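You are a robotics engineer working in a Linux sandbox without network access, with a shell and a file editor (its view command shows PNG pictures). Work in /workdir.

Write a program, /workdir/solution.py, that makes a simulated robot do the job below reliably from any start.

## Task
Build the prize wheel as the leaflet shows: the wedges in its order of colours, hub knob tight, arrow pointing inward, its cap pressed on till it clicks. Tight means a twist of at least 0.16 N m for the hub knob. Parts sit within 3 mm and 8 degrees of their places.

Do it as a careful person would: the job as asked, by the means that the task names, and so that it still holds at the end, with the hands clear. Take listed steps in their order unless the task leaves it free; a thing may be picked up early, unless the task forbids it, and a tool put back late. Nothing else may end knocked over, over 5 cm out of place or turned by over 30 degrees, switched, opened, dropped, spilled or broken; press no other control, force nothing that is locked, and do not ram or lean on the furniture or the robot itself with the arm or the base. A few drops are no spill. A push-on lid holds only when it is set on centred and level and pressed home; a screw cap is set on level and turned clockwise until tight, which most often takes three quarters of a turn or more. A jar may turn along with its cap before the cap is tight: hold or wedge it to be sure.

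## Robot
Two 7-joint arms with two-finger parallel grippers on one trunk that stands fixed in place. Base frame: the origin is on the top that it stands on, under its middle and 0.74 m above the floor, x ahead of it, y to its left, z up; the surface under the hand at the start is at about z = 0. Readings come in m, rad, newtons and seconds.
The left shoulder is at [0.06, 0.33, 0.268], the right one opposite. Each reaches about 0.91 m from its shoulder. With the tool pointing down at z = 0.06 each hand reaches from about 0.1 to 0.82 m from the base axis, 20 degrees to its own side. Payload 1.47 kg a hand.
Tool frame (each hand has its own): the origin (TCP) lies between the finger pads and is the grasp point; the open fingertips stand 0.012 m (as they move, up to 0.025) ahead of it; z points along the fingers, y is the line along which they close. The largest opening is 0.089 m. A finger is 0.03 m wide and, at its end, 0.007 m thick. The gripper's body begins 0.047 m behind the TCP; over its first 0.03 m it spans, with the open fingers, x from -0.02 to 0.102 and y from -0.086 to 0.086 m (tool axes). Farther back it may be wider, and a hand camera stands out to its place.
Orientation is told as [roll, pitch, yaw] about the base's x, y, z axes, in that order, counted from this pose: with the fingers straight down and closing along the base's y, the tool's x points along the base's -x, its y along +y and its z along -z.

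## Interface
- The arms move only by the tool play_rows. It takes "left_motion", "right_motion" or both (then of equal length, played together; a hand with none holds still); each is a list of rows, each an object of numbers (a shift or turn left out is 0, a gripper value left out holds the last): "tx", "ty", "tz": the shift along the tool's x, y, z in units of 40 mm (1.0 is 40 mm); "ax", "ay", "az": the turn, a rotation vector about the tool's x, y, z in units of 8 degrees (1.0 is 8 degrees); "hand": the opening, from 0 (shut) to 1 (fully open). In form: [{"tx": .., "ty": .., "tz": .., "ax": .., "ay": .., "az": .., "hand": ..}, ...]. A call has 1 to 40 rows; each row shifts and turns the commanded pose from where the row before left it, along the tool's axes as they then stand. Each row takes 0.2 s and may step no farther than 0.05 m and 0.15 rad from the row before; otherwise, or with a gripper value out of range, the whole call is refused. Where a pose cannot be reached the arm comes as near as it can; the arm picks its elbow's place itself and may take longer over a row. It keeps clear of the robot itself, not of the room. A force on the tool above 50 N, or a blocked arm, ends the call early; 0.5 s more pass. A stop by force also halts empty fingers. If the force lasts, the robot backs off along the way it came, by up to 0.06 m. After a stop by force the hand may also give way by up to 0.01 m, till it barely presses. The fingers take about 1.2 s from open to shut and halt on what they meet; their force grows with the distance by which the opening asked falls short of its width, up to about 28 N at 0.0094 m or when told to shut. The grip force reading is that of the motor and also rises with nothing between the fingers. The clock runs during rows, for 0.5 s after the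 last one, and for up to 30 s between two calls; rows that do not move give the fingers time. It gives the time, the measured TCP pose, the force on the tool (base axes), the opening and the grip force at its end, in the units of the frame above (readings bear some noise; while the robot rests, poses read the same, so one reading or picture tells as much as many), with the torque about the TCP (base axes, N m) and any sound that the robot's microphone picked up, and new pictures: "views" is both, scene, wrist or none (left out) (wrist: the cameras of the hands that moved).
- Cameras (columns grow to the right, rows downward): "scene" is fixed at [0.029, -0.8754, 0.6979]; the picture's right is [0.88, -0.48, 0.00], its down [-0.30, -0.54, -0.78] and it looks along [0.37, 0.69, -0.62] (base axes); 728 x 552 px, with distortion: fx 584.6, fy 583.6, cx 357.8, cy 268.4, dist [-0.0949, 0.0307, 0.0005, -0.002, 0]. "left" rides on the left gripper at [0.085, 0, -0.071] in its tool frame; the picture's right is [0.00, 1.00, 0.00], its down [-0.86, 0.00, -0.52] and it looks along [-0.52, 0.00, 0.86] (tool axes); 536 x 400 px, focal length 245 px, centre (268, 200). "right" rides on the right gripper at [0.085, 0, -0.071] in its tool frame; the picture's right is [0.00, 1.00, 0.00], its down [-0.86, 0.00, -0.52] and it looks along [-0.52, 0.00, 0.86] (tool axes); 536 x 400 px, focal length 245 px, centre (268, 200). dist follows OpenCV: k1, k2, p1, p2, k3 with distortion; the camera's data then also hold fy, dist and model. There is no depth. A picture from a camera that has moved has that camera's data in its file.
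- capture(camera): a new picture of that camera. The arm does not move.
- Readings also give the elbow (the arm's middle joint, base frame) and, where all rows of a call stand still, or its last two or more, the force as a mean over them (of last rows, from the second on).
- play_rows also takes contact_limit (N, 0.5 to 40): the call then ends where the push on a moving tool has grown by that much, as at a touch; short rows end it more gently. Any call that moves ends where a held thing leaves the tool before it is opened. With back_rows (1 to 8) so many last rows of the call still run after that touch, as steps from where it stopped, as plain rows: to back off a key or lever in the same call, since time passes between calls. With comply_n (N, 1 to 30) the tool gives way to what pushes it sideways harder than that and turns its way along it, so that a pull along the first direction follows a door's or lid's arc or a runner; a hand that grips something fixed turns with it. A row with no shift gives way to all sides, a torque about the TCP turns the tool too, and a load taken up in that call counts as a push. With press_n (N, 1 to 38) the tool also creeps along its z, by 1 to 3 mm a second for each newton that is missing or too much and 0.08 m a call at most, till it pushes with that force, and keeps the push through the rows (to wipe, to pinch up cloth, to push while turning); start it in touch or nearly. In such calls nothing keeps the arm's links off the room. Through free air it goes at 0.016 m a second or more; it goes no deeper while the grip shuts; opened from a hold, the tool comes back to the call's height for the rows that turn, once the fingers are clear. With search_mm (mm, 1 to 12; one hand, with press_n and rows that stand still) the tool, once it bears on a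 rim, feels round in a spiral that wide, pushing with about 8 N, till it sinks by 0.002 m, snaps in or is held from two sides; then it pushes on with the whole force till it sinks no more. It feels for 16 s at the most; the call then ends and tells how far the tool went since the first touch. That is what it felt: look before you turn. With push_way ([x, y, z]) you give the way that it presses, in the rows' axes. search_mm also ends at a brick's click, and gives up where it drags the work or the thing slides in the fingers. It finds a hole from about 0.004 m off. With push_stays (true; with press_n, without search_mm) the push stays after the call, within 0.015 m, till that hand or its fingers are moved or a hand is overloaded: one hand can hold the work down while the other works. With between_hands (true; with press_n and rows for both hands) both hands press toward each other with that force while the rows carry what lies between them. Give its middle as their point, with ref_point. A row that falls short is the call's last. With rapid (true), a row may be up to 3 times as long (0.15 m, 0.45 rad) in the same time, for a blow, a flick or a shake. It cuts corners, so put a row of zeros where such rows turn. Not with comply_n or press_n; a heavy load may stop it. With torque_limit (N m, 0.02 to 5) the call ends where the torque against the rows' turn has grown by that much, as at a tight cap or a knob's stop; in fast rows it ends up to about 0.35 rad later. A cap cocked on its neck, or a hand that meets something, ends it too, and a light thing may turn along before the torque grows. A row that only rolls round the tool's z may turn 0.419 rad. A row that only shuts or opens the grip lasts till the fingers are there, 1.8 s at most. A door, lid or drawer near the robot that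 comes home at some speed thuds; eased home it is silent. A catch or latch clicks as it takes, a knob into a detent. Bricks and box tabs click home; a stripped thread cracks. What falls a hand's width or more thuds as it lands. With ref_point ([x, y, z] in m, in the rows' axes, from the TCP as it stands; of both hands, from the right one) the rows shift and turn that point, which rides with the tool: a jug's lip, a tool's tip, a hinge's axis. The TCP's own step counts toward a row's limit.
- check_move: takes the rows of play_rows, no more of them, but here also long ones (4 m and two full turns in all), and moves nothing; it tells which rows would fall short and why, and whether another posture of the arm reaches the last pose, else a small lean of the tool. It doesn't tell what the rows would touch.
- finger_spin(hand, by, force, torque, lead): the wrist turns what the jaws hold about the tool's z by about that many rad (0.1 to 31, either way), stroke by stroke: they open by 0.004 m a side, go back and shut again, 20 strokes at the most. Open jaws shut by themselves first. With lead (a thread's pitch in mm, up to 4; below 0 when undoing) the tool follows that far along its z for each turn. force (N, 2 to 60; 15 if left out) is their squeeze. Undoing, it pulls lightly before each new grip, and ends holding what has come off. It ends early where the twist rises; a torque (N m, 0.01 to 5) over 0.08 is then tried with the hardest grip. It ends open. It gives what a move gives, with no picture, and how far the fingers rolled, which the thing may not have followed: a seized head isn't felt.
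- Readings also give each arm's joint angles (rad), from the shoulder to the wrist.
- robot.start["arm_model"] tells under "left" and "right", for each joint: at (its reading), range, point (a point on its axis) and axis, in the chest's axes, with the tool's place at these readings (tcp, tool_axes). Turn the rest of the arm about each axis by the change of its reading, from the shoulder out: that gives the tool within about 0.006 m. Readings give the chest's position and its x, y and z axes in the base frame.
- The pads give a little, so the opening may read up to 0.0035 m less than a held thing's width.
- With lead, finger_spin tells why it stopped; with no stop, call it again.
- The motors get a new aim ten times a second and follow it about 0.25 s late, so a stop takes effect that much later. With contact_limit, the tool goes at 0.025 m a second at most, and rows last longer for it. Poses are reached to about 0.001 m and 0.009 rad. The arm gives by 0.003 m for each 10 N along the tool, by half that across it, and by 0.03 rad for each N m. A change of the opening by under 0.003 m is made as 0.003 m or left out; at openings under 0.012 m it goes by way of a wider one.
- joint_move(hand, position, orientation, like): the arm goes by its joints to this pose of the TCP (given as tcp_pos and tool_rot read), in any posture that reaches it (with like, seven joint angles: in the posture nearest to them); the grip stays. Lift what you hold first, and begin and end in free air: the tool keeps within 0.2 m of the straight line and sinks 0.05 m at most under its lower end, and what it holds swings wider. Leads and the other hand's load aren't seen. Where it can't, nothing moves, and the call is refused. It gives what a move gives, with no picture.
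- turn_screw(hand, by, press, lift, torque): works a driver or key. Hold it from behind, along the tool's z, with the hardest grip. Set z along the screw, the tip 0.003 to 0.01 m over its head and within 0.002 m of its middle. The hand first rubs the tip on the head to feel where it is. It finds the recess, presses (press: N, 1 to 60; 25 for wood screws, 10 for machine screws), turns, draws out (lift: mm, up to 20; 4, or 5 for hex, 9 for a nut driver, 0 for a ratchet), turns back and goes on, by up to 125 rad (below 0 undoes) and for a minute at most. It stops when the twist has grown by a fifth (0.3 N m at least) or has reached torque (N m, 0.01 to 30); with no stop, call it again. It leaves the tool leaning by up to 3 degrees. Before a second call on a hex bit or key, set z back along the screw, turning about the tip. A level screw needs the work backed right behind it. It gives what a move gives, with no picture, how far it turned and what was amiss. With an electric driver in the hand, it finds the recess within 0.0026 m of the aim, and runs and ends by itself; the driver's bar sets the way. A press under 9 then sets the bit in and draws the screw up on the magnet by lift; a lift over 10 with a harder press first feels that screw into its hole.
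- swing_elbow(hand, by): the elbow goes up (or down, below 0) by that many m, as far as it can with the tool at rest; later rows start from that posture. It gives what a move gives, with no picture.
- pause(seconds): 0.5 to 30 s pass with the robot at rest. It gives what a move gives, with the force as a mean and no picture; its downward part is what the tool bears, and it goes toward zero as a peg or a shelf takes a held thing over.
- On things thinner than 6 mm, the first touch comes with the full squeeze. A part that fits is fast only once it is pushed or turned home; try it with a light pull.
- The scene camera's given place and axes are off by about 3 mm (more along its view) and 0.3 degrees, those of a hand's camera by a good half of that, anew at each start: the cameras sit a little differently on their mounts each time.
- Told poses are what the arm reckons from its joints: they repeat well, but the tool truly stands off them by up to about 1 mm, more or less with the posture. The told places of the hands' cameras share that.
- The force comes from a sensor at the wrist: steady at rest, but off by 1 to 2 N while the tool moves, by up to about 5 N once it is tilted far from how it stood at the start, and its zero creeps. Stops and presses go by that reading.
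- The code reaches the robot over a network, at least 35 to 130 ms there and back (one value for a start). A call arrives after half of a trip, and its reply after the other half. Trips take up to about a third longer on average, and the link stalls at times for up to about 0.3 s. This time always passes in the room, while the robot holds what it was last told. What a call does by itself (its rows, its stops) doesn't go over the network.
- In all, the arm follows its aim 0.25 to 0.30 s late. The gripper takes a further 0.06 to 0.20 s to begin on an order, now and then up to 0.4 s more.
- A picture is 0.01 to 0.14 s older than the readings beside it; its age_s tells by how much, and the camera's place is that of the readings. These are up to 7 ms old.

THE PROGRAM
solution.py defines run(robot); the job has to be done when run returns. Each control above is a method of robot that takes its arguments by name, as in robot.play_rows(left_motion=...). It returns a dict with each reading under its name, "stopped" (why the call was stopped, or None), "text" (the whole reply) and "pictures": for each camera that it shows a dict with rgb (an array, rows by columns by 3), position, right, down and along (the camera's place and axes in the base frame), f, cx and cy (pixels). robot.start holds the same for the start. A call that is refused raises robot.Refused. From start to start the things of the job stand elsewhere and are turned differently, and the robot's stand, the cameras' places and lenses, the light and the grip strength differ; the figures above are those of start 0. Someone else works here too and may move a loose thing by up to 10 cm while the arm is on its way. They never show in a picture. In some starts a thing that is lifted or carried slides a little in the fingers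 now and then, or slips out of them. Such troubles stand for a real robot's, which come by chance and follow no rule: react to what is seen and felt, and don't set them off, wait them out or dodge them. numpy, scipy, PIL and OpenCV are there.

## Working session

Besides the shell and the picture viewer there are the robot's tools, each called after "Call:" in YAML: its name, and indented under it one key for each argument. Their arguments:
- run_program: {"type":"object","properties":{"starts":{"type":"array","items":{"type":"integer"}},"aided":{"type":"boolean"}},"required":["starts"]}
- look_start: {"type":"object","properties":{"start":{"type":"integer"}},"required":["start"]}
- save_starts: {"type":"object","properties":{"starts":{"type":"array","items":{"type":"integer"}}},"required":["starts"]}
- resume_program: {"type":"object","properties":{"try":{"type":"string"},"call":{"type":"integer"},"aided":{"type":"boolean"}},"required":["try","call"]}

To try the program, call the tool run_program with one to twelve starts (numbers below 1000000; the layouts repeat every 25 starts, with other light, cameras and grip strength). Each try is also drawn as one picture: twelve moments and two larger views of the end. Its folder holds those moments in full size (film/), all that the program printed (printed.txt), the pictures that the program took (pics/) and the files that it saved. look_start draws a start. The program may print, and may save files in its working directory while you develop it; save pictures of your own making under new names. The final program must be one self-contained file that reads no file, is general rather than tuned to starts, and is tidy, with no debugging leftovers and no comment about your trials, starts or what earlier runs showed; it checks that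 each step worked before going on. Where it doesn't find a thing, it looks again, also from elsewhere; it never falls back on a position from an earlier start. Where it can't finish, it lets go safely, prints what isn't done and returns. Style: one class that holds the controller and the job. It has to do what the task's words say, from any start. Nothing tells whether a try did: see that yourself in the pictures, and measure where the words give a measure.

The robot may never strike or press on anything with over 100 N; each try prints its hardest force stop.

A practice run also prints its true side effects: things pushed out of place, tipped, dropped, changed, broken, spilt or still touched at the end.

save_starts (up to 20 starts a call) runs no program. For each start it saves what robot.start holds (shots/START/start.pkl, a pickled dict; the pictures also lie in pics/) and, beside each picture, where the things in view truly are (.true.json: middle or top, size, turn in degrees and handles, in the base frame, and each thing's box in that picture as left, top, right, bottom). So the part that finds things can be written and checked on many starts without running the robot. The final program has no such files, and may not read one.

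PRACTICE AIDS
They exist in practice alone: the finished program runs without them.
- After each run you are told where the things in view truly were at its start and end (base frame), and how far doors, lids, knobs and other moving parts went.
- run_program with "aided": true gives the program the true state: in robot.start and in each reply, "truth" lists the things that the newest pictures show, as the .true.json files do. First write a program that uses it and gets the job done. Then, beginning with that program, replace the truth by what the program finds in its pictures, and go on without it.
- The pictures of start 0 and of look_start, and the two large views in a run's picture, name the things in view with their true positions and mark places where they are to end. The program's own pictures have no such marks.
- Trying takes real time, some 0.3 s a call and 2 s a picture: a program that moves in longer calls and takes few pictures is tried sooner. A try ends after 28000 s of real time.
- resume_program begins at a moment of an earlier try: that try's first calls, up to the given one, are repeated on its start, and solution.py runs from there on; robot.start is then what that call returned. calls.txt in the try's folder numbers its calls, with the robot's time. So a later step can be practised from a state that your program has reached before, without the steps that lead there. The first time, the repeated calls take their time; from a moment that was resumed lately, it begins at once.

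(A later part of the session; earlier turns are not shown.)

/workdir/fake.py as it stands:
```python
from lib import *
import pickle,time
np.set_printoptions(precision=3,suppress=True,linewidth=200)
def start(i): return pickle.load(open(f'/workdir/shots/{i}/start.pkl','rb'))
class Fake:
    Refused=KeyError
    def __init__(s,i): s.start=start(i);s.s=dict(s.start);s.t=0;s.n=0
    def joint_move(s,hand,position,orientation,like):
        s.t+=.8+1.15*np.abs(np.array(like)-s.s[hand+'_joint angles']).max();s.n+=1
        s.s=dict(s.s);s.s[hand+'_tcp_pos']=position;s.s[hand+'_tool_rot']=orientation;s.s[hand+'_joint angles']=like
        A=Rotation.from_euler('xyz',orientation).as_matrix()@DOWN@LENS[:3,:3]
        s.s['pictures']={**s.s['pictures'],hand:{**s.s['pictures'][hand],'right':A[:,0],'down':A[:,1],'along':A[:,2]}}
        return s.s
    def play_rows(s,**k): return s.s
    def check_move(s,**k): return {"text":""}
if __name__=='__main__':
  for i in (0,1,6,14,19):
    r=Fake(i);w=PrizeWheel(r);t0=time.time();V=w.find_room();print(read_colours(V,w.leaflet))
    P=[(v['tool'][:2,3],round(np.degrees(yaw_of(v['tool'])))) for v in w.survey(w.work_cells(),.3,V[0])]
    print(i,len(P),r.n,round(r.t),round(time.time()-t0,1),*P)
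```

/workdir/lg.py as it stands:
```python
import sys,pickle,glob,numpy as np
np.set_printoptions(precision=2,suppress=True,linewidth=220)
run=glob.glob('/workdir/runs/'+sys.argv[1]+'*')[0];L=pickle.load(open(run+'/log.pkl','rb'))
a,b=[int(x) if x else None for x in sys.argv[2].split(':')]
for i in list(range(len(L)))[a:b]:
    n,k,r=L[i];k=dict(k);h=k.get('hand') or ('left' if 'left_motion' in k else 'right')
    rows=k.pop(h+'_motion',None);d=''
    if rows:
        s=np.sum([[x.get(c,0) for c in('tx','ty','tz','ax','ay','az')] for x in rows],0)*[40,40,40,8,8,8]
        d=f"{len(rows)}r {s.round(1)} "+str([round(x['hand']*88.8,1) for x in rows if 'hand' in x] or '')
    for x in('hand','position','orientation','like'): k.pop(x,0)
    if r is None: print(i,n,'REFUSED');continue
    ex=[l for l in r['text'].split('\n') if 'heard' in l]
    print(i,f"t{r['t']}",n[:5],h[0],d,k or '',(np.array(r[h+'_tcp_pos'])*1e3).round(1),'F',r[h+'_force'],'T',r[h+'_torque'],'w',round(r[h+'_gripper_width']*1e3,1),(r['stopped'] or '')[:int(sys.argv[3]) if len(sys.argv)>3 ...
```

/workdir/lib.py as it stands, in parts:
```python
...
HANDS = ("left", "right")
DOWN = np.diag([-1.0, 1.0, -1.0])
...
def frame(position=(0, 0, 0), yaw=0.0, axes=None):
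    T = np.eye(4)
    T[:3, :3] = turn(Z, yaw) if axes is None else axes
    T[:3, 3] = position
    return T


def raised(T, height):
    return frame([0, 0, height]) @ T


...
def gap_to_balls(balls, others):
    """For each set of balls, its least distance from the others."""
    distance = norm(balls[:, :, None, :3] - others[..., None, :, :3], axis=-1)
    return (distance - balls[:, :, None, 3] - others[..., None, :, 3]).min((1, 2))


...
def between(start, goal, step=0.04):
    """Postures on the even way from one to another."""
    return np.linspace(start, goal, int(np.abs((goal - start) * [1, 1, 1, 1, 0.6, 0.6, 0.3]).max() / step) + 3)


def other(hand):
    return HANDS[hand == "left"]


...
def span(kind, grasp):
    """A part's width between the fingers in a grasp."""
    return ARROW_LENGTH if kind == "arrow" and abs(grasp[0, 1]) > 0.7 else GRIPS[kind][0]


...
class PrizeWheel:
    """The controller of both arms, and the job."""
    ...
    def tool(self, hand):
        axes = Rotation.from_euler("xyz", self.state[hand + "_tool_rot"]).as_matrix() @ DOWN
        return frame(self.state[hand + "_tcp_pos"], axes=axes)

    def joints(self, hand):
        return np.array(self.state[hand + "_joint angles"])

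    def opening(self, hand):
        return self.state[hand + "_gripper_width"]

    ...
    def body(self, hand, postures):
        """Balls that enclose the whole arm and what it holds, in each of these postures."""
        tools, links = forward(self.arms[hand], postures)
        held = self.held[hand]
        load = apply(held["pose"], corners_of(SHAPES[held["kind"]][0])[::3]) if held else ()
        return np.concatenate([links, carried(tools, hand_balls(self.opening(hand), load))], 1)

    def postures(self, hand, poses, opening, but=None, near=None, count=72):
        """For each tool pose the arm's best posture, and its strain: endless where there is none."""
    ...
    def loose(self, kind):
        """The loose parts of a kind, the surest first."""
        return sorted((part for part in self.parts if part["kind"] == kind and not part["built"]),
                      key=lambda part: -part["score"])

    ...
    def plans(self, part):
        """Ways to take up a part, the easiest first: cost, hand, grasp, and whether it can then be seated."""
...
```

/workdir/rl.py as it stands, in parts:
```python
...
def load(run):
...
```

```bash
cd /workdir && cat src/see.py src/survey.py src/leaf.py dev_job.py
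```

```text
def tints(rgb):
    """Log red and log blue against green, and log brightness."""
    logs = np.log(cv2.GaussianBlur(rgb.astype(np.float32), (0, 0), 0.8) + 6)
    return np.dstack([logs[..., 0] - logs[..., 1], logs[..., 2] - logs[..., 1], logs.mean(2)])


def table_tint(rgb):
    """The green table's tint in a picture, which tells the camera's colour cast."""
    values = tints(rgb)[::4, ::4].reshape(-1, 3)
    values, tint = values[values[:, 2] > 3.8], np.array([-0.11, -0.13])
    for width in (0.16, 0.12, 0.08, 0.06, 0.05, 0.04):
        weight = np.exp(-np.sum((values[:, :2] - tint) ** 2, 1) / (2 * width ** 2))
        tint = weight @ values[:, :2] / weight.sum()
    return tint


def prepare(picture, cast):
    """A picture's lens, its colours without the camera's cast, and its colour slopes."""
    values = tints(picture["rgb"])
    chroma = values[..., :2] - cast.astype(np.float32)
    off_table = norm(chroma - TABLE_TINT, axis=2)
    table = values[..., 2][off_table < 0.05]
    opponents = cv2.GaussianBlur(picture["rgb"].astype(np.float32), (0, 0), 0.6) @ OPPONENT_COLOURS
    return {"rgb": picture["rgb"], "dist": np.array(picture.get("dist", [0] * 5), float),
            "focal": np.array([picture["f"], picture.get("fy", picture["f"])]),
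            "centre": np.array([picture["cx"], picture["cy"]]) - 0.5,
            "hue": np.degrees(np.arctan2(chroma[..., 1], chroma[..., 0])), "saturation": norm(chroma, axis=2),
            "off table": off_table, "light": values[..., 2] - (np.median(table) if len(table) > 500 else 4.8),
            "du": cv2.Sobel(opponents, -1, 1, 0, scale=1 / 8), "dv": cv2.Sobel(opponents, -1, 0, 1, scale=1 / 8),
            "hidden": np.zeros(off_table.shape, np.uint8)}


def hide_fingers(view, opening):
    outline = ((0, 0), (0.008, 0), (0, 0.055), (0.012, 0.035), (0.02, 0.055))
    for side in (1, -1):
        paint(view["hidden"], view, apply(view["tool"], [[x, side * (opening / 2 + y), fingertip(opening) - z]
                                                         for x in (-0.016, 0.016) for y, z in outline]))
    view["hidden"][int(view["centre"][1] + 0.49 * view["focal"][1]):] = 1


def colour_mask(view, colour):
    (first, last), (palest, fullest), (darkest, lightest) = COLOURS[colour]
    mask = (((view["hue"] - first) % 360 <= last - first) & (palest <= view["saturation"])
            & (view["saturation"] < fullest) & (darkest < view["light"]) & (view["light"] < lightest))
    if colour == "brass":
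        mask |= (view["light"] > 0.35) & (view["saturation"] < palest)
    return (mask & (view["off table"] > OFF_TABLE) & (view["hidden"] == 0)).astype(np.uint8)


def corners_of(model):
    return np.vstack([corners for _, corners in model])


def placed(model, T):
    """A model moved to a pose, to be fitted as one with others."""
    return [(np.c_[apply(T, edges[:, :3]), (edges[:, 3:].reshape(-1, 3) @ T[:3, :3].T).reshape(-1, 9)],
             apply(T, corners)) for edges, corners in model]


def silhouette(model, T, view):
    mask = np.zeros_like(view["hidden"])
    for _, corners in model:
        if len(corners):
            paint(mask, view, apply(T, corners))
    return mask & (1 - view["hidden"])


def without(view, mask):
    return {**view, "hidden": view["hidden"] | mask}


def middle(mask):
    moments = cv2.moments(mask, True)
    return np.array([moments["m10"], moments["m01"]]) / max(moments["m00"], 1)


def blobs(mask):
    """The filled outlines of the patches in a mask, as masks of their own."""
    mask = cv2.morphologyEx(mask.astype(np.uint8), cv2.MORPH_OPEN, np.ones((3, 3), np.uint8))
    return [cv2.fillPoly(np.zeros_like(mask), [outline], 1)
            for outline in cv2.findContours(mask, cv2.RETR_CCOMP, cv2.CHAIN_APPROX_SIMPLE)[0]
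            if cv2.contourArea(outline, True) < -25]


def overlap(a, b):
    return cv2.countNonZero(a & b) / max(cv2.countNonZero(a | b), 1)


def cover(kind, blob, view, level):
    """The pose of a part lying at this level whose silhouette covers a patch best, and how well."""
    model, _, period = SHAPES[kind]
    corners = corners_of(model)
    height = level + model[0][1][:, 2].max() / 2
    aim = unproject(view, middle(blob), height)[0]
    best = (0.0, None)
    if np.isnan(aim).any():
        return best
    for yaw in np.linspace(0, period, int(period / 0.2) + 1, endpoint=False):
        T = frame([*aim[:2], level], yaw) @ frame([*-corners[:, :2].mean(0), 0])
        for _ in range(4 if kind in ("base", "disc") else 2):
            shape = silhouette(model, T, view)
            if not 0.25 < cv2.countNonZero(shape) / cv2.countNonZero(blob) < 4:
                break
            T = frame(np.nan_to_num(aim - unproject(view, middle(shape), height)[0])) @ T
        else:
            best = max(best, (overlap(silhouette(model, T, view), blob), T), key=lambda item: item[0])
        if best[1] is None and yaw > 0.3:
            break
    return best


def in_sight(view, points, distance):
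    """Which of these points a view shows from nearby, with some free room round them."""
    around = points[:, None] + np.c_[circle(0.025, count=4), np.zeros(4)]
    return ((sample(1 - view["hidden"], project(view, around)) > 0).all(1)
            & (norm(points - view["pose"][:3, 3], axis=1) < distance))


def shown_share(model, T, view):
    """How much of a part the view would show."""
    corners = apply(T, corners_of(model))
    return sample(1 - view["hidden"], project(view, corners)).mean()


def recognise(kind, T, view):
    """The pose near T at which a view shows a part, and the support for it: nil without the part's colour."""
    model, colour, period = SHAPES[kind]
    outline = model[:1] if kind == "base" else model
    turns = np.linspace(-0.4, 0.4, 31) if kind == "disc" else np.linspace(-0.2, 0.2, 7) if period else [0.0]
    T = search(outline, T, [view], 0.007, turns)
    T, support = refine(outline, T, [view], [0.004, 0.004, 0.0004, FIXED, FIXED, 0.1 if period else FIXED], (3, 2, 2))
    shape = silhouette(model, T, view)
    tinted = cv2.countNonZero(shape & colour_mask(view, colour)) / max(cv2.countNonZero(shape), 1)
    shown = shown_share(outline, T, view) > (0.45 if kind in ("base", "disc") else 0.8)
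    return T, support * (shown and tinted > 0.2)


def held_pose(kind, before, view):
    """Where a view shows a part that was at a pose in the fingers, and may since have slid down or tipped."""
    model, _, period = SHAPES[kind]
    spin, sway = 0.03 if period else FIXED, 0.05 if kind in WEDGES else 0.003
    T, support = refine(model, before, [view], [0.001, 0.001, 0.0003, 0.003, 0.003, spin], (4, 3, 2, 2))
    pivot = frame(apply(before, [0, 0, GRIPS[kind][1] + 0.004]))
    poses = [pivot @ frame(axes=turn(view["tool"][:3, 1], tilt)) @ inv(pivot) @ before @ frame(yaw=yaw)
             for tilt in np.linspace(-0.48, 0.48, 17) for yaw in np.linspace(-0.2, 0.2, 9)] if kind in WEDGES else [before]
    slid = best_match(model, poses, np.outer(np.linspace(-0.012, 0.004, 33), Z), [view])
    slid, more = refine(model, slid, [view], [0.0004, 0.0004, 0.003, sway, sway, spin], (3, 2, 2))
    differs = norm((slid - T)[:3, 3]) > 0.0015 or slid[:3, 2] @ before[:3, 2] < np.cos(0.08)
    print("      fits", np.round([support, more], 2), vec(inv(before) @ T), vec(inv(before) @ slid))  #D
    # A slide down looks much like a shift toward the camera, and is the likelier of the two.
    handicap = -0.3 if norm((T - before)[:2, 3]) > 0.0011 else 0.15 if (slid - before)[2, 3] > 0.002 else 0.0
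    return (slid, more) if differs and more > support + handicap else (T, support)


def sightings(view, kinds, wanted, level=0.0):
    """Yield (kind, pose, score) for what looks like these kinds of part, at places that are wanted."""
    free = view["hidden"] == 0
    things = blobs((view["off table"] > OFF_TABLE) & free)
    for kind in kinds:
        model, colour, _ = SHAPES[kind]
        mask = colour_mask(view, colour)
        patches = [blob for blob in things if cv2.countNonZero(blob & mask) > 0.3 * cv2.countNonZero(blob)]
        extra = [mask] + [(view["light"] < dark) & free for dark in (-0.5, -0.85, -1.2) if colour == "black"]
        for blob in [blob for layer in extra for blob in blobs(layer)]:
            if all(overlap(blob, seen) < 0.8 for seen in patches):
                patches.append(blob)
        for blob in patches:
            if not wanted(unproject(view, middle(blob), level)[0]):
                continue
            fit, T = cover(kind, blob, view, level)
            if fit < 0.45:
                continue
            T, support = recognise(kind, T, view)
            if support:
                yield kind, T, support * overlap(silhouette(model, T, view), blob) ** 0.5


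def inside(part, another):
    """Whether the middle of one part lies within another's outline."""
    point = apply(inv(another["pose"]) @ part["pose"], SHAPES[part["kind"]][0][0][1].mean(0))
    outline = cv2.convexHull(SHAPES[another["kind"]][0][0][1][:, :2].astype(np.float32))
    return cv2.pointPolygonTest(outline, (float(point[0]), float(point[1])), True) > -0.008


    # Finding things

    def find_room(self):
        """Find the base, and the leaflet behind it, which also tells where the wall is."""
        views = [self.view(hand) for hand in HANDS]
        self.first_view = views[0]
        for spin in (0.7, -1.4, 0.7, None):
            fit, base = max([cover("base", blob, view, 0) for view in views for blob in blobs(colour_mask(view, "blue"))]
                            + [(0, None)], key=lambda item: item[0])
            if fit > 0.75:
                self.leaflet, sure = find_leaflet(views, base[:3, 3])
                if sure > 0.35:
                    return views
            for hand in HANDS if spin else ():
                self.move(hand, self.tool(hand) @ frame(yaw=spin * np.sign(self.joints(hand)[6] * self.arms[hand]["sign"][6]) * -1))
                views.append(self.look(hand))
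        raise RuntimeError("the base and its leaflet are not to be seen")

    def screens(self, hand, view):
        """The parts of a picture that are taken up by the robot, the leaflet and what a hand holds."""
        mask = np.zeros_like(view["hidden"])
        things = [pillar(self.arms[side]["shoulder"], radius, 0, top)
                  for side in HANDS for radius, top in ((0.068, 0.015), (0.05, 0.3))]
        things += [pillar((0, 0), 0.05, 0, 0.1), pillar((0, 0), 0.08, 0.08, 0.1), apply(self.leaflet, LEAFLET[0][1])]
        things += [ball[:3] + ball[3] * np.vstack([np.eye(3), -np.eye(3), box([-0.58] * 3, [0.58] * 3)])
                   for ball in self.body(other(hand), self.joints(other(hand)))[0]]
        things += [apply(self.tool(side) @ held["pose"], corners_of(SHAPES[held["kind"]][0]))
                   for side, held in self.held.items() if held]
        for corners in things:
            ahead = apply(inv(view["pose"]), corners)[:, 2] > 0.02
            if ahead.any():
                paint(mask, view, corners[ahead])
        return mask

    def survey(self, cells, height):
        """Yield views from above, each showing as many of these places as can be, till all have been seen."""
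        (x0, y0), (x1, y1) = WORK_AREA
        poses = np.array([self.leaflet @ frame([x, y, height], yaw) @ frame(axes=DOWN)
                          for x in np.arange(x0, x1, 0.13) for y in np.arange(y0 + 0.05, y1, 0.13)
                          for yaw in np.arange(8) * np.pi / 4])
        stations = []
        for hand in HANDS:
            reach = norm(poses[:, :2, 3] - self.arms[hand]["shoulder"][:2], axis=1)
            within = poses[(reach > 0.25) & (reach < 0.66)]
            for T, q, cost in zip(within, *self.postures(hand, within, WIDEST, count=36)):
                if cost < 2:
                    stations.append((hand, q, cost, in_sight({**self.first_view, "pose": T @ LENS}, cells, 1.55 * (height + 0.07))))
        need = np.ones(len(cells))
        while stations:
            gains = [shown @ need / (6 + cost + np.abs(q - self.joints(hand)).max()) for hand, q, cost, shown in stations]
            hand, q, _, shown = stations.pop(int(np.argmax(gains)))
            if shown @ need < 0.9:
                return
            if self.travel(hand, q):
                seen = self.look(hand)
                seen["hidden"] |= self.screens(hand, seen)
                need[shown] *= 0.5
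                need[in_sight(seen, cells, 1.6 * (height + 0.07))] = 0
                yield seen

    def work_cells(self):
        """Places on the table where a part may lie."""
        (x0, y0), (x1, y1) = WORK_AREA
        grid = np.mgrid[x0 + 0.04:x1:0.05, y0 + 0.03:y1:0.05, 0:1].reshape(3, -1).T
        cells = apply(self.leaflet, grid[(grid[:, 0] < -0.02) | (np.abs(grid[:, 1]) > 0.23)])
        feet = np.array([[0, 0]] + [self.arms[hand]["shoulder"][:2] for hand in HANDS])
        return cells[(norm(cells[:, None, :2] - feet, axis=2).min(1) > 0.09) & (cells[:, 0] > 0.02)]

def leaflet_match(poses, views):
    """How well the leaflet's blank paper, blue prints and surroundings agree with the pictures."""
    blank = [(u, s) for u in (0.195, 0.14, 0.11, -0.025, -0.06, -0.175, -0.195) for s in (0.06, 0.16, 0.26)]
    blank += [(u, 0.95) for u in np.linspace(-0.19, -0.01, 6)] + [(-0.18, 0.38), (-0.19, 0.5), (-0.14, 0.52)]
    printed = [(u - 0.1215, s + 0.155) for u in (-0.025, 0, 0.025) for s in (-0.08, 0, 0.08)]
    printed += [(0.07, 0.13), (0.04, 0.12), (0.04, 0.22), (0.015, 0.17), (0.165, 0.73), (0.08, 0.65)]
    around = [(u, -0.04) for u in np.linspace(-0.2, 0.2, 9)]
    around += [(u, s) for u in (-0.228, 0.228) for s in np.linspace(0.05, 0.95, 7)]
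    points = leaflet_points(blank + printed + around)
    points = np.einsum("nij,mj->nmi", poses[:, :3, :3], points) + poses[:, None, :3, 3]
    groups = np.repeat(np.eye(3), [len(blank), len(printed), len(around)], axis=0)
    total, count = 0.0, 4.0
    for view in views:
        layers = np.dstack([colour_mask(view, "white"), colour_mask(view, "print"), 1 - view["hidden"]])
        paper, ink, seen = np.moveaxis(sample(cv2.blur(layers.astype(np.float32), (3, 3)), project(view, points)), -1, 0)
        total = total + np.c_[paper @ groups[:, 0], ink @ groups[:, 1], (seen - paper) @ groups[:, 2]]
        count = count + seen @ groups
    return np.prod(total / count, axis=1) ** (1 / 3)


def find_leaflet(views, near):
    """The leaflet's pose, facing a place on the table, and how sure that is."""
    grid = np.mgrid[-1.3:1.31:0.06, 0.1:0.42:0.015, -0.2:0.21:0.015].reshape(3, -1).T
    for step in (1, 0.4, 0.15):
        poses = np.tile(np.eye(4), (len(grid), 1, 1))
        poses[:, :3, :3] = turn(Z, grid[:, 0])
        poses[:, :2, 3] = near[:2] + np.einsum("nij,nj->ni", poses[:, :2, :2], grid[:, 1:])
        match = leaflet_match(poses, views)
        best = np.argsort(-match)[:6]
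        finer = np.mgrid[-2:3, -2:3, -2:3].reshape(3, -1).T * [0.024, 0.006, 0.006] * step
        grid = (grid[best, None] + finer).reshape(-1, 3)
    T, support = refine(LEAFLET, poses[best[0]], views, [0.01, 0.01, 1e-4, 1e-4, 1e-4, 0.03], (8, 5, 3, 2))
    return T, match[best[0]] * support


def read_colours(views, leaflet):
    """The colours in the leaflet's view from above, clockwise from its upper left, if they are clear."""
    angle, radius = np.meshgrid(np.pi * (0.75 - np.arange(8) / 4), [0.014, 0.018, 0.025], indexing="ij")
    spots = np.stack([-0.1215 - radius * np.cos(angle), 0.155 + radius * np.sin(angle) / 0.302], -1)
    shifts = np.mgrid[-4:5, -4:5].reshape(2, -1, 1, 1).transpose(1, 2, 3, 0) * [0.002, 0.002 / 0.302]
    best = (0.6, None)
    for view in views:
        masks = np.dstack([colour_mask({**view, "hidden": 0}, colour) for colour in WEDGES]).astype(np.float32)
        for shares in sample(masks, project(view, apply(leaflet, leaflet_points(spots + shifts)))).mean(2):
            order = shares.argmax(1)
            if len(set(order[:4])) == 4 and (order[:4] == order[4:]).all() and shares.max(1).min() > best[0]:
                best = (shares.max(1).min(), [WEDGES[k] for k in order])
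    return best[1]


import pickle,time,traceback
SHOWN=[];LOG=[]
def vec(T): return (np.r_[T[:3,3],Rotation.from_matrix(T[:3,:3]).as_rotvec()]*1e3).round(1)
def words(r): return [l for l in r['text'].split('\n') if not l.startswith(('t:','left_','right_','chest','right joints','left joints','stopped in row'))]
def sounds(r): return [l for l in r['text'].split('\n') if 'heard' in l]
def show(v,model,T,text,px=300):
    e=visible_edges(model,T,v)
    if len(e)==0: return
    uv,n=edge_normals(v,T,e);c=(uv.min(0)+uv.max(0))/2;size=int(np.ptp(uv,axis=0).max()*1.15+40);sc=px/size
    M=np.array([[sc,0,px/2-c[0]*sc],[0,sc,px/2-c[1]*sc]])
    im=cv2.warpAffine((255*(v['rgb'][:,:,::-1]/255.)**.75).astype(np.uint8),M,(px,px),flags=cv2.INTER_CUBIC)
    o,s=trace(v,uv,n,2)
    for p,oo,ss in zip(uv,o,s):
        q=M@[*p,1];cv2.circle(im,(int(q[0]*16),int(q[1]*16)),10,(0,255,0) if abs(oo)<.9 and ss>FAINT_EDGE else (0,0,255),-1,cv2.LINE_AA,4)
    text=f'{len(SHOWN)} c{len(LOG)-1} {text}';cv2.putText(im,text,(2,14),0,.5,(0,0,0),3);cv2.putText(im,text,(2,14),0,.5,(255,255,255),1)
    SHOWN.append(cv2.imencode('.jpg',im,[1,92])[1])
def spy(robot):
    class R:
        start=robot.start;Refused=robot.Refused
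        def __getattr__(s,name):
            def call(**k):
                try: r=getattr(robot,name)(**k)
                except robot.Refused as e:
                    LOG.append((name,k,None));print('REFUSED',name,k.get('hand'),np.round(k.get('position',[0]),3),np.round(k.get('like',[0]),2),e);raise
                LOG.append((name,k,r))
                if r.get('stopped') and 'contact_limit' not in k: print('STOPPED',len(LOG)-1,name,r['stopped'][:200])
                return r
            return call
    return R()
STOPS=[]
def dev_stop(why):
    print('SETBACK',why,len(LOG));STOPS.append(why)
    if len(STOPS)>2 or 'lost' in why or 'sit' in why: raise KeyboardInterrupt(why)
def stamp(r): return (r['t'],r['left_tcp_pos'],r['right_tcp_pos'])
def dev_done(w):
    w.stamp=stamp(w.state);k={k:v for k,v in vars(w).items() if k not in ('robot','state','finger_views')}
    k['first_view']={a:b for a,b in w.first_view.items() if a in('dist','focal','centre','hidden','pose','tool')};pickle.dump(k,open(f'self{len(LOG)-1+OFFSET}.pkl','wb'))
LOOKS=[0]
def dev_lost(w,kind):
    LOOKS[0]+=1
    if LOOKS[0]>10: dev_stop('lost '+kind)
OFFSET=0
def resume(w):
    import glob
    global OFFSET
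    a=stamp(ROBOT.start);best=(1e9,)
    for s in sorted(glob.glob('/workdir/runs/*/self*.pkl'))[::-1]:
        if int(s.split('/')[-2][:3])<18: continue
        k=pickle.load(open(s,'rb'));b=k['stamp'];d=abs(a[0]-b[0])*.0005+norm(np.r_[a[1],a[2]]-np.r_[b[1],b[2]])
        if d<best[0]: best=(d,s,k)
    print('resumed',best[:2]);OFFSET=int(best[1].split('self')[-1][:-4]);vars(w).update(best[2]);w.robot=spy(ROBOT);w.state=ROBOT.start;w.finger_views={h:[0]*4 for h in HANDS}
    for k,v in dict(DEFAULTS).items(): vars(w).setdefault(k,v)
DEFAULTS={}
def run(robot):
    global ROBOT
    ROBOT=robot
    import sys,io
    np.set_printoptions(precision=3,suppress=True,linewidth=200)
    LOG.append(('start',{},robot.start));fresh=robot.start['t']<1;w=PrizeWheel(spy(robot)) if fresh else PrizeWheel.__new__(PrizeWheel);fresh or resume(w);t0=time.time();out=sys.stdout;sys.stdout=open('out.txt','w')
    try: w.build()
    except BaseException: traceback.print_exc(file=sys.stdout)
    finally:
        sys.stdout.close();sys.stdout=out
        print('wall',round(time.time()-t0),'cpu',round(time.process_time()),'built',sum(p['built'] for p in w.parts),open('out.txt').read()[-90:] if sum(p['built'] for p in w.parts)<17 else '')
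        pickle.dump(LOG,open('log.pkl','wb'));pickle.dump(SHOWN,open('shown.pkl','wb'))
```

```bash
cd /workdir && ls runs | tail -14; tail -25 runs/022_start64/out.txt | cut -c1-220; echo ------; grep -n "SHORT\|REFUSED\|SETBACK\|LOST\|SLID\|STOPPED\|WIDTH\|SPUN\|RELAY" runs/022_*/out.txt | cut -c1-200
```

```text
020_start57
021_start38
022_start52
022_start54
022_start59
022_start61
022_start62
022_start63
022_start64
022_start65
022_start66
022_start67
022_start68
022_start70
   sight disc 0.8 [-0.3 -0.   0.2  0.  -0.2 -0.1] 32.1
      fits [0.83 0.85] [-0.2 -0.1  0.2  0.1  0.2 -0. ] [-0.2 -0.1  0.5  8.6  0.7  0.8]
   in hand 0.83 [-0.2 -0.1  0.2  0.1  0.2 -0. ] 0.0119 
   sight disc 0.72 [ 0.1 -0.4  0.  -0.1  0.3 -3.7] 32.1
   lower 0 [-0.3 -0.1 -2.5  4.3  0.9  0.4] [-0.1, 0.2, 0.7] [-0.01, -0.06, 0.0] stopped in row 8
   sight disc 0.87 [ 0.3  0.7  0.2  0.3 -0.4 -9. ] 32.3
   shows yellow 0.95 0.93 [ 0.3 -0.3 -0.4 -0.   0.  -6.3] 130
t=215.9 c134 teal right 1.84 direct lean -0.2 yaw 0.0
t=215.9 c134 teal right 2.16 direct lean -0.2 yaw -0.39
t=215.9 c134 teal right 2.17 direct lean -0.2 yaw 0.39
t=215.9 c134 teal right 2.67 direct lean 0.0 yaw 0.39
t=215.9 c134 teal right 2.84 direct lean 0.0 yaw 0.0
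t=215.9 c134 teal right 3.05 direct lean 0.0 yaw -0.39
t=215.9 c134 teal right 3.89 direct lean -0.35 yaw 0.0
t=215.9 c134 teal right 4.13 direct lean 0.2 yaw 0.79
Traceback (most recent call last):
  File "solution.py", line 1666, in run
    try: w.build()
         ~~~~~~~^^
  File "solution.py", line 1606, in build
    self.fit(kind)
    ~~~~~~~~^^^^^^
  File "solution.py", line 1580, in fit
    raise RuntimeError(f"the {kind} is out of reach")
RuntimeError: the teal is out of reach
------
runs/022_start52/out.txt:173:STOPPED 286 finger_spin the twist at the wrist rose to the torque asked for
runs/022_start54/out.txt:24:STOPPED 39 play_rows stopped in row 3 (left hand): the held thing left the tool; the commanded pose is now the measured one
runs/022_start54/out.txt:115:t=292.3 c186 yellow right 5.77 RELAY lean -0.35 yaw 2.36
runs/022_start54/out.txt:169:t=447.9 c286 knob left 4.34 RELAY lean -0.35 yaw 2.36
runs/022_start54/out.txt:173:   in hand 0.63 [-0.  -0.1  1.2 -0.1  0.2  0. ] 0.036 SLID
runs/022_start54/out.txt:189:STOPPED 327 finger_spin the twist at the wrist rose to the torque asked for
runs/022_start59/out.txt:23:STOPPED 43 play_rows stopped in row 3 (right hand): the held thing left the tool; the commanded pose is now the measured one
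runs/022_start59/out.txt:64:REFUSED joint_move left [0.348 0.56  0.356] [-0.68 -0.36  0.    2.03  0.    1.47  0.  ] it found no way there; nothing moved
runs/022_start59/out.txt:65:REFUSED joint_move left [0.355 0.486 0.345] [-0.49 -0.49 -0.    2.16 -0.    1.47  0.  ] it found no way there; nothing moved
runs/022_start59/out.txt:66:REFUSED joint_move left [0.352 0.451 0.338] [-0.39 -0.55 -0.    2.23 -0.    1.46  0.  ] it found no way there; nothing moved
runs/022_start59/out.txt:67:REFUSED joint_move left [0.307 0.499 0.33 ] [-0.6  -0.61  0.    2.29  0.    1.46  0.  ] it found no way there; nothing moved
runs/022_start59/out.txt:68:REFUSED joint_move left [0.33 0.46 0.33] [-0.45 -0.61 -0.    2.29 -0.    1.46  0.  ] it found no way there; nothing moved
runs/022_start59/out.txt:69:REFUSED joint_move left [0.339 0.44  0.33 ] [-0.37 -0.61 -0.    2.29 -0.    1.46  0.  ] it found no way there; nothing moved
runs/022_start59/out.txt:70:REFUSED joint_move left [0.246 0.565 0.33 ] [-0.71 -0.62 -0.14  2.29 -0.08  1.46  0.09] it found no way there; nothing moved
runs/022_start59/out.txt:71:REFUSED joint_move left [0.307 0.499 0.33 ] [-0.5  -0.61 -0.07  2.29 -0.04  1.46  0.05] it found no way there; nothing moved
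runs/022_start59/out.txt:72:REFUSED joint_move left [0.33 0.46 0.33] [-0.4  -0.61 -0.04  2.29 -0.02  1.46  0.02] it found no way there; nothing moved
runs/022_start59/out.txt:73:REFUSED joint_move left [0.101 0.908 0.33 ] [-1.5   0.38  0.    1.25  0.    1.51  0.  ] it found no way there; nothing moved
runs/022_start59/out.txt:74:REFUSED joint_move left [0.335 0.676 0.365] [-0.9  -0.12 -0.    1.77 -0.    1.48  0.  ] it found no way there; nothing moved
runs/022_start59/out.txt:75:REFUSED joint_move left [0.365 0.538 0.356] [-0.59 -0.36 -0.    2.03 -0.    1.47  0.  ] it found no way there; nothing moved
runs/022_start59/out.txt:183:STOPPED 285 finger_spin the twist at the wrist rose to the torque asked for
runs/022_start61/out.txt:24:STOPPED 37 play_rows stopped in row 3 (right hand): the held thing left the tool; the commanded pose is now the measured one
runs/022_start61/out.txt:172:STOPPED 288 finger_spin the twist at the wrist rose to the torque asked for
runs/022_start61/out.txt:191:   SHORT left hand would fall short: row 2, 3, 4 (row 2: the arm would meet the other arm; short by 0.024 m and 0.0 rad; no clear posture reaches the last pose from here; 
runs/022_start61/out.txt:194:   SHORT left hand would fall short: row 1, 2, 3, 4 (row 1: the arm would meet the robot's body; short by 0.004 m and 0.0 rad; no clear posture reaches the last pose from 
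runs/022_start62/out.txt:24:STOPPED 44 play_rows stopped in row 3 (left hand): the held thing left the tool; the commanded pose is now the measured one
runs/022_start62/out.txt:125:STOPPED 218 play_rows stopped in row 5 (left hand): the held thing left the tool; the commanded pose is now the measured one
runs/022_start62/out.txt:126:   LOST teal [  628.9   135.1   130.1 -3130.3   200.     -3.6] 
runs/022_start62/out.txt:178:STOPPED 302 finger_spin the twist at the wrist rose to the torque asked for
runs/022_start63/out.txt:183:STOPPED 308 finger_spin the twist at the wrist rose to the torque asked for
runs/022_start63/out.txt:204:t=668.4 c335 arrow right 9.28 RELAY lean -0.35 yaw 1.57
runs/022_start64/out.txt:23:STOPPED 36 play_rows stopped in row 3 (right hand): the held thing left the tool; the commanded pose is now the measured one
runs/022_start64/out.txt:44:   in hand 0.94 [  0.8  -0.1  -0.3  -6.6 -73.6  56.6] 0.0119 SLID
runs/022_start64/out.txt:67:   WIDTH 0.0
runs/022_start65/out.txt:177:STOPPED 303 finger_spin the twist at the wrist rose to the torque asked for
runs/022_start66/out.txt:24:STOPPED 47 play_rows stopped in row 3 (left hand): the held thing left the tool; the commanded pose is now the measured one
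runs/022_start66/out.txt:45:   in hand 0.87 [  0.7  -0.3   1.6 -19.4 -50.6  -0.6] 0.0119 SLID
runs/022_start66/out.txt:172:STOPPED 277 finger_spin the twist at the wrist rose to the torque asked for
runs/022_start67/out.txt:165:STOPPED 283 joint_move stopped (left hand): the held thing left the tool; the commanded pose is now the measured one
runs/022_start67/out.txt:166:   LOST spacer [  348.1    43.2   131.8 -1102.9  2939.    -10.3] 
runs/022_start67/out.txt:178:SETBACK lost spacer 310
runs/022_start68/out.txt:23:STOPPED 44 play_rows stopped in row 3 (left hand): the held thing left the tool; the commanded pose is now the measured one
runs/022_start68/out.txt:171:STOPPED 272 finger_spin the twist at the wrist rose to the torque asked for
runs/022_start70/out.txt:23:STOPPED 37 play_rows stopped in row 3 (left hand): the held thing left the tool; the commanded pose is now the measured one
runs/022_start70/out.txt:116:   in hand 0.91 [  0.9  -0.7  -0.4 -48.6 -45.3  -0.2] 0.012 SLID
runs/022_start70/out.txt:174:STOPPED 308 finger_spin the twist at the wrist rose to the torque asked for
runs/022_start70/out.txt:195:   in hand 0.55 [-0.  -0.1  1.4  0.5 -0.1 -2.3] 0.016 SLID
```

```bash
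cd /workdir && grep -h "shows" runs/022_*/out.txt | awk '{k=$2; s[k]=s[k]" "$3"/"$4} END{for(k in s) print k, s[k]}'
```

```text
arrow  0.88/0.89 0.94/0.91 0.89/0.97 1.0/0.67 0.68/0.89 0.86/0.9 0.94/0.9 0.78/0.88 0.51/0.95 0.45/0.92
spacer  0.87/0.94 0.83/0.93 0.81/0.95 0.88/0.95 0.84/0.96 0.78/0.96 0.73/0.93 0.88/0.94 0.73/0.97 0.68/0.91
cap  1.0/0.94 0.82/0.91 0.82/0.53 0.87/0.72 0.81/0.63 0.74/0.92 0.81/0.66 0.82/0.67 0.82/0.03 0.65/0.61
purple  0.94/0.85 0.95/0.87 0.97/0.84 0.93/0.86 0.9/0.78 0.91/0.75 0.94/0.72 0.98/0.81 0.98/0.84 0.82/0.83 0.9/0.84 0.95/0.84 0.95/0.87 0.97/0.83 0.86/0.84 0.87/0.83 0.82/0.86 0.93/0.83 0.91/0.85 0.87/0.76 0.96/0.77 0.95/0.81 0.88/0.84
red  0.79/0.87 0.89/0.88 0.92/0.81 0.88/0.85 0.98/0.87 0.98/0.84 0.79/0.88 0.83/0.82 0.98/0.88 0.91/0.87 0.89/0.86 0.9/0.82 0.82/0.87 0.84/0.86 0.92/0.86 0.98/0.88 0.88/0.88 0.98/0.86 0.92/0.86 0.87/0.84 0.85/0.89 0.87/0.86 0.94/0.84
yellow  0.96/0.95 0.98/0.96 0.97/0.94 1.0/0.96 0.99/0.92 0.91/0.86 0.95/0.94 0.98/0.96 0.98/0.95 0.99/0.97 0.91/0.9 0.98/0.95 0.95/0.93 0.98/0.95 0.96/0.96 0.98/0.95 0.91/0.91 0.95/0.89 1.0/0.95 0.99/0.95 0.98/0.94 0.87/0.91 0.92/0.93
ring  0.79/0.44 0.9/0.53 0.97/0.25 0.96/0.11 0.8/0.45 0.94/0.46 0.9/0.49 0.93/0.46 0.93/0.36 0.89/0.16 0.9/0.35
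bearing  0.75/0.9 0.72/0.95 0.91/0.8 0.85/0.93 0.69/0.95 0.64/0.9 0.66/0.92 0.68/0.93 0.79/0.93 0.69/0.89 0.53/0.99 0.81/0.92
knob  0.9/0.89 0.8/0.83 0.83/0.82 0.86/0.84 0.87/0.86 0.81/0.84 0.88/0.84 0.84/0.86 0.68/0.76 0.87/0.81
disc  0.85/0.96 0.75/0.96 0.8/0.97 0.76/0.94 0.83/0.97 0.8/0.96 0.8/0.95 0.76/0.95 0.76/0.95 0.85/0.98 0.76/0.86 0.74/0.96
post  0.85/0.82 0.94/0.78 0.88/0.84 0.91/0.85 0.93/0.81 0.91/0.79 0.87/0.82 0.93/0.82 0.84/0.76 0.97/0.85
teal  0.92/0.83 0.99/0.86 0.82/0.82 0.82/0.8 0.97/0.78 0.91/0.8 0.95/0.79 0.96/0.79 0.88/0.82 0.95/0.83 0.97/0.81 0.96/0.79 0.88/0.81 0.93/0.8 0.9/0.8 0.9/0.78 0.94/0.81 0.93/0.74 0.81/0.79 0.95/0.81 0.9/0.82 0.91/0.74
```

```bash
cd /workdir && cat rl.py t13.py; ls runs/022_start64; python3 lg.py 022_start64 125:140 | cut -c1-220; sed -n 55,70p runs/022_start64/out.txt | cut -c1-200
```

```text
from ds import *
def load(run):
    run=glob.glob('/workdir/runs/'+run+'*')[0];L=pickle.load(open(run+'/log.pkl','rb'))
    class R: start=L[0][2]
    w=PrizeWheel(R);V={}
    for i,(n,k,r) in enumerate(L):
        if not r: continue
        w.state=r
        for h in (r.get('pictures') or {}):
            if h in HANDS: v=w.view(h);v['hand']=h;v['opening']=w.opening(h);V[i if i else h]=v
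    return w,L,V
def picks(L,V,kinds):
    out=[]
    G=[i for i,(n,k,r) in enumerate(L) if n=='play_rows' and any(k.get(h+'_motion')==[{'hand':0.0}] for h in HANDS)]
    for g,kind in zip(G,kinds):
        c=[i for i in V if isinstance(i,int) and i<g][-2:];a,b=V[c[0]],V[c[1]]
        s=[(sc,T) for _,T,sc in sightings(a,[kind],lambda p:norm(p[:2]-b['tool'][:2,3])<.1) if norm(T[:2,3]-b['tool'][:2,3])<.03]
        out.append((kind,max(s,key=lambda x:x[0])[1],c,g))
    return out
ORDER=['bearing','disc']+list(WEDGES)*2+['ring','spacer','knob','post','arrow','cap']
# offline planning check on all layouts
import sys,lib,builtins
from fake import *
lib.LOG=[];lib.vec=lambda T:0;lib.show=lambda *a:0
from ds import tpose
D=pickle.load(open('tmp/ds.pkl','rb'))
for i in map(int,sys.argv[1:]):
    r=Fake(i);w=PrizeWheel(r);w.leaflet,V,tr=D[i];t0=time.time();out=[]
    for k,T in tr:
        if k in SHAPES and not (k not in WEDGES and w.loose(k)): w.add(k,T)
    b=w.loose('base')[0];w.forget(b)
    sys.stdout=open('/dev/null','w');B=w.base_in(V);sys.stdout=sys.__stdout__
    if B is None: B=b['pose']@frame(yaw=np.pi/2);out.append('NOBASE')
    w.add('base',B,built=True)
    for kind in ['bearing','disc',*WEDGES*2,'ring','spacer','knob','post','arrow','cap']:
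        txt=kind[:4]
        for rep in range(3):
            if not w.loose(kind): txt+='?';break
            part=w.loose(kind)[0];lift=max(CARRY_HEIGHT-part['pose'][2,3],.05);P=w.plans(part)
            for n,(cost,hand,grasp,direct) in enumerate(P[:8]):
                if w.approach(hand,part['pose']@grasp,(lift,.07,.05),span(kind,grasp)+.022,part): break
            else: txt+=f' UNREACH{len(P)}';w.forget(part);break
            txt+=f" {hand[0]}{cost:.1f}"+(f"/{np.arcsin(grasp[2,0]):.1f}" if abs(grasp[2,0])>.01 else '')+('' if direct else 'R')+'!'*n
            w.forget(part);w.held[hand]={'kind':kind,'pose':inv(grasp)};r.s[hand+'_gripper_width']=span(kind,grasp);r.s['stopped']=None;w.state=r.s
            if direct: k=w.carry(hand,w.seats(kind),0,max(CARRY_HEIGHT,SEATS[kind][3]+.02))
            else:
                S,c=w.stopovers(kind);k=w.carry(hand,S,c,CARRY_HEIGHT)
                if k is not None: w.add(kind,S[k])
            w.held[hand]=None;r.s[hand+'_gripper_width']=WIDEST
            if k is None: txt+=' NOCARRY';break
            if direct: break
        w.add(kind,w.seats(kind)[0],built=True);out.append(txt)
    print(i,f'moves {r.n} {r.t:.0f}s cpu {time.time()-t0:.0f}',' | '.join(out),flush=True)
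calls.txt
film
film.png
log.pkl
out.txt
pics
printed.txt
self133.pkl
self37.pkl
self57.pkl
self78.pkl
self99.pkl
shown.pkl
solution.py
125 t203.7 play_ r 3r [ 6.9 -0.7 37.2  0.3 -0.1  0.2]   [ 611.8 -232.2   95.5] F [-0.2, -0.2, -0.2] T [0.04, -0.05, 0.02] w 11.9 
126 t205.0 play_ r 3r [ 2.4  0.8  7.9 -0.2 -0.   0.3]  {'contact_limit': 5, 'views': 'wrist'} [ 610.4 -232.4   87.2] F [0.0, -0.1, 0.0] T [0.02, -0.01, 0.02] w 11.9 
127 t206.1 play_ r 1r [-1.1  0.1  0.3 -0.3 -0.   0. ]   [ 611.  -231.1   86.9] F [-0.2, 0.0, 0.0] T [0.0, -0.05, 0.01] w 11.9 
128 t207.0 play_ r 1r [-0.2 -0.9 -0.2  0.2  0.  -0. ]   [ 611.1 -232.2   87.1] F [-0.1, -0.1, -0.1] T [0.01, -0.03, 0.02] w 11.9 
129 t207.8 play_ r 1r [-0.4  0.2  0.1  0.2  0.  -0. ]   [ 612.3 -231.6   88.1] F [-0.4, 0.1, -0.3] T [0.0, -0.09, 0.0] w 11.9 
130 t208.7 play_ r 1r [ 1.1  0.   0.8 -0.3 -0.   0. ]   [ 611.  -232.1   86.5] F [-0.2, 0.2, -0.3] T [-0.01, -0.05, 0.0] w 11.9 
131 t211.2 play_ r 8r [ 2.9 -0.  14.1 -0.   0.  -0. ]  {'contact_limit': 3} [ 611.2 -232.2   73.6] F [-0.1, 0.2, 0.7] T [-0.01, -0.06, 0.0] w 11.9 stopped in row 8 (right hand): the force on the tool changed by as much a
132 t212.4 play_ r 1r [0 0 0 0 0 0] [23.9]  [ 611.1 -232.2   73.5] F [-0.3, 0.0, -0.1] T [0.01, -0.05, 0.01] w 23.8 
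133 t215.9 play_ r 9r [-13.3   0.1 -65.1   0.   -0.   -0. ] [88.8] {'views': 'wrist'} [ 611.  -232.   140.3] F [-0.2, 0.0, 0.0] T [0.0, -0.04, 0.0] w 88.9 
      fits [0.98 0.99] [-0.1  0.2  0.1  0.   0.3 -2.7] [-0.1  0.2  0.5 -3.9 -3.6 -2.8]
   in hand 0.98 [-0.1  0.2  0.1  0.   0.3 -2.7] 0.0119 
   sight disc 0.7 [ 0.2 -0.5  0.4 -0.1 -0.2 -1.1] 31.9
      fits [0.86 0.94] [ 0.3 -0.1 -0.1 -0.1 -0.3 -1.4] [  0.6  -0.1   0.2   0.5 -20.7  -1.2]
   in hand 0.86 [ 0.3 -0.1 -0.1 -0.1 -0.3 -1.4] 0.0119 
   sight disc 0.75 [-0.1 -0.3 -0.4  0.1  0.1  0.4] 31.6
   lower 0 [ 0.6 -0.2 -1.7  1.9  4.9 -2. ] [0.0, -0.1, 0.8] [0.0, -0.02, 0.01] stopped in row 8
   sight disc 0.76 [-0.1  0.2  0.3 -0.2 -0.2 -2.6] 31.9
   shows purple 0.95 0.87 [ 0.6 -0.3 -0.5 -0.  -0.  -1.4] 131
t=167.1 c100 yellow right 5.5 direct lean -0.35 yaw 0.0
   seen 0.96 [ 0.5  1.  -0.2  0.  -0.  -1. ]
   at grasp 0.71 [  55.9 -131.6   -0.2    0.    -0.  2993.3] [ -5.9  -0.5 -15.5  -3.2  -4.    2.1] 
   WIDTH 0.0
t=186.3 c114 yellow right 5.48 direct lean -0.2 yaw -0.39
   seen 0.79 [-0.1  0.2 -0.  -0.  -0.  -0.5]
   at grasp 0.87 [  56.1 -131.8   -0.1    0.    -0.  2993.3] [-0.3  0.2  0.   3.  -1.  -0.2] 
```

```bash
cd /workdir && cat fake.py; cat > t21.py <<'E'
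import sys,lib
from rl import *
lib.LOG=[];lib.vec=lambda T:0;lib.show=lambda *a:0
run,n=sys.argv[1],int(sys.argv[2]);kind=sys.argv[3]
L=pickle.load(open(f'runs/{run}/log.pkl','rb'));k=pickle.load(open(f'runs/{run}/self{n}.pkl','rb'))
w=PrizeWheel.__new__(PrizeWheel);vars(w).update(k);w.state=L[n][2]
print([(p['kind'],p['pose'][:3,3].round(3),round(p['score'],2)) for p in w.parts if not p['built']])
for h in HANDS: print(h,w.joints(h),w.tool(h)[:3,3])
for part in w.loose(kind):
  print('part',part['pose'][:3,3])
  for cost,hand,grasp,direct in w.plans(part)[:8]:
    goal=part['pose']@grasp
    low,c=w.postures(hand,goal[None],span(kind,grasp)+.022,part,count=180);print(hand,round(cost,2),c,low[0])
    for lift in (.095,.07,.05):
        high,c=w.postures(hand,raised(goal,lift)[None],w.opening(hand),near=low[0],count=180)
        route=w.route(hand,high[0]) if np.isfinite(c[0]) else 'x'
        print('   ',lift,c,None if route is None else len(route))
E
python3 t21.py 022_start64 133 teal
```

```text
from lib import *
import pickle,time
np.set_printoptions(precision=3,suppress=True,linewidth=200)
def start(i): return pickle.load(open(f'/workdir/shots/{i}/start.pkl','rb'))
class Fake:
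    Refused=KeyError
    def __init__(s,i): s.start=start(i);s.s=dict(s.start);s.t=0;s.n=0
    def joint_move(s,hand,position,orientation,like):
        s.t+=.8+1.15*np.abs(np.array(like)-s.s[hand+'_joint angles']).max();s.n+=1
        s.s=dict(s.s);s.s[hand+'_tcp_pos']=position;s.s[hand+'_tool_rot']=orientation;s.s[hand+'_joint angles']=like
        A=Rotation.from_euler('xyz',orientation).as_matrix()@DOWN@LENS[:3,:3]
        s.s['pictures']={**s.s['pictures'],hand:{**s.s['pictures'][hand],'right':A[:,0],'down':A[:,1],'along':A[:,2]}}
        return s.s
    def play_rows(s,**k): return s.s
    def check_move(s,**k): return {"text":""}
if __name__=='__main__':
  for i in (0,1,6,14,19):
    r=Fake(i);w=PrizeWheel(r);t0=time.time();V=w.find_room();print(read_colours(V,w.leaflet))
    P=[(v['tool'][:2,3],round(np.degrees(yaw_of(v['tool'])))) for v in w.survey(w.work_cells(),.3,V[0])]
    print(i,len(P),r.n,round(r.t),round(time.time()-t0,1),*P)
[('red', array([ 0.271,  0.082, -0.   ]), np.float64(0.86)), ('yellow', array([ 0.444, -0.39 , -0.   ]), np.float64(0.93)), ('teal', array([0.473, 0.175, 0.   ]), np.float64(0.97)), ('knob', array([ 0.569, -0.466,  0.   ]), np.float64(0.85)), ('post', array([ 0.481, -0.024, -0.   ]), np.float64(0.94)), ('ring', array([ 0.492, -0.56 , -0.   ]), np.float64(0.92)), ('spacer', array([ 0.874, -0.597, -0.   ]), np.float64(0.92)), ('arrow', array([ 0.666, -0.711, -0.   ]), np.float64(0.92)), ('cap', array([ 0.653, -0.636,  0.   ]), np.float64(0.78)), ('purple', array([ 0.421, -0.072, -0.   ]), np.float64(0.93)), ('teal', array([ 0.338, -0.159, -0.   ]), np.float64(0.95))]
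left [ 0.3   -0.611  0.002  2.293 -0.002  1.459  0.002] [0.347 0.241 0.33 ]
right [ 0.623  0.302 -0.482  2.023  0.281  0.663  2.772] [ 0.611 -0.232  0.14 ]
part [0.473 0.175 0.   ]
right 1.84 [0.017] [ 0.995  0.838 -0.076  1.382 -0.181  0.917 -1.536]
    0.095 [0.885] 2
    0.07 [0.737] 2
    0.05 [0.621] 2
right 2.16 [0.076] [ 0.98   0.786 -0.066  1.491 -0.187  0.782 -1.92 ]
    0.095 [0.903] 2
    0.07 [0.786] 2
    0.05 [0.68] 2
right 2.17 [0.164] [ 0.957  0.899 -0.022  1.251 -0.198  1.062 -1.152]
    0.095 [1.037] 2
    0.07 [0.903] 2
    0.05 [0.771] 2
right 2.67 [1.267] [ 0.907  0.849 -0.03   1.353  0.028  0.94  -1.326]
    0.095 [1.109] 2
    0.07 [1.246] 2
    0.05 [1.548] 2
right 2.84 [1.249] [ 0.895  0.849 -0.012  1.353  0.011  0.94  -1.71 ]
    0.095 [1.092] 2
    0.07 [1.294] 2
    0.05 [1.521] 2
right 3.05 [1.188] [ 0.883  0.849  0.005  1.353 -0.005  0.94  -2.094]
    0.095 [1.084] 2
    0.07 [1.228] 2
    0.05 [1.457] 2
right 3.89 [0.022] [ 1.076  0.847 -0.121  1.384 -0.326  0.932 -1.396]
    0.095 [0.998] 2
    0.07 [0.737] 2
    0.05 [0.497] 2
right 4.13 [1.577] [ 0.788  0.773  0.076  1.521  0.165  0.741 -1.082]
    0.095 [0.894] 3
    0.07 [0.891] 3
    0.05 [0.958] 3
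part [ 0.338 -0.159 -0.   ]
right 1.48 [0.] [ 0.562 -0.046 -0.008  2.764 -0.001  0.424 -2.094]
    0.095 [1.519] 1
    0.07 [1.138] 1
    0.05 [0.825] 1
right 1.67 [0.002] [ 0.667 -0.046 -0.117  2.764 -0.013  0.424 -2.478]
    0.095 [1.683] 1
    0.07 [1.366] 1
    0.05 [1.13] 1
right 2.13 [0.002] [ 0.456 -0.046  0.1    2.764  0.011  0.424 -1.71 ]
    0.095 [1.733] 1
    0.07 [1.413] 1
    0.05 [1.084] 1
```

```bash
cd /workdir && cat >> t21.py <<'E'
print('----')
part=w.loose(kind)[0];cost,hand,grasp,direct=w.plans(part)[0];goal=part['pose']@grasp
low,c=w.postures(hand,goal[None],span(kind,grasp)+.022,part,count=180)
high,c=w.postures(hand,raised(goal,.095)[None],w.opening(hand),near=low[0],count=180)
route=w.route(hand,high[0]);stops=[w.joints(hand),*route,low[0]];print(np.array(stops))
swept = w.body(hand, np.vstack([between(a, b, 0.25) for a, b in zip(stops, stops[1:])])).reshape(-1, 4);swept=swept[swept[:,3]!=.004]
hand=other(hand);self=w
print(gap_to_balls(self.body(hand, self.joints(hand)), swept))
shoulder = self.arms[hand]["shoulder"]
poses = np.array([frame([*shoulder[:2], 0.33], np.sign(shoulder[1]) * bearing)@ frame([radius, 0, 0], np.pi) @ frame(axes=DOWN)
                          for bearing in np.arange(-0.3, 2.0, 0.3) for radius in (0.3, 0.45, 0.58)])
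q, costs = self.postures(hand, poses, self.opening(hand))
gaps, way = gap_to_balls(self.body(hand, q), swept), np.abs(q - self.joints(hand)).max(1)
print(np.c_[poses[:,:2,3],costs,gaps,way]);print(w.leaflet)
E
python3 t21.py 022_start64 133 teal | sed -n '/----/,$p'
```

```text
----
[[ 0.623  0.302 -0.482  2.023  0.281  0.663  2.772]
 [ 0.893 -0.543 -0.177  2.007 -0.197  1.589  0.785]
 [ 0.993  0.71  -0.067  1.316 -0.174  1.107 -1.571]
 [ 0.995  0.838 -0.076  1.382 -0.181  0.917 -1.536]]
[-0.055]
[[ 0.347  0.241  0.    -0.055  0.002]
 [ 0.49   0.197  1.75  -0.035  0.511]
 [ 0.614  0.158    inf  0.232  2.293]
 [ 0.36   0.33     inf  0.232  2.293]
 [ 0.51   0.33     inf  0.232  2.293]
 [ 0.64   0.33     inf  0.232  2.293]
 [ 0.347  0.418    inf  0.232  2.293]
 [ 0.49   0.463    inf  0.232  2.293]
 [ 0.614  0.501    inf  0.232  2.293]
 [ 0.308  0.499    inf  0.232  2.293]
 [ 0.431  0.584    inf  0.232  2.293]
 [ 0.539  0.657    inf  0.232  2.293]
 [ 0.246  0.565    inf  0.232  2.293]
 [ 0.34   0.682    inf  0.232  2.293]
 [ 0.421  0.784    inf  0.232  2.293]
 [ 0.169  0.609    inf  0.232  2.293]
 [ 0.223  0.749    inf  0.232  2.293]
 [ 0.27   0.87     inf  0.232  2.293]
 [ 0.081  0.629    inf  0.232  2.293]
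 [ 0.092  0.779    inf  0.232  2.293]
 [ 0.101  0.908    inf  0.232  2.293]
 [-0.008  0.622  0.     0.16   2.1  ]
 [-0.042  0.768    inf  0.232  2.293]
 [-0.072  0.895    inf  0.232  2.293]]
[[ 0.706 -0.708 -0.     0.642]
 [ 0.708  0.706  0.    -0.093]
 [ 0.    -0.     1.     0.   ]
 [ 0.     0.     0.     1.   ]]
```

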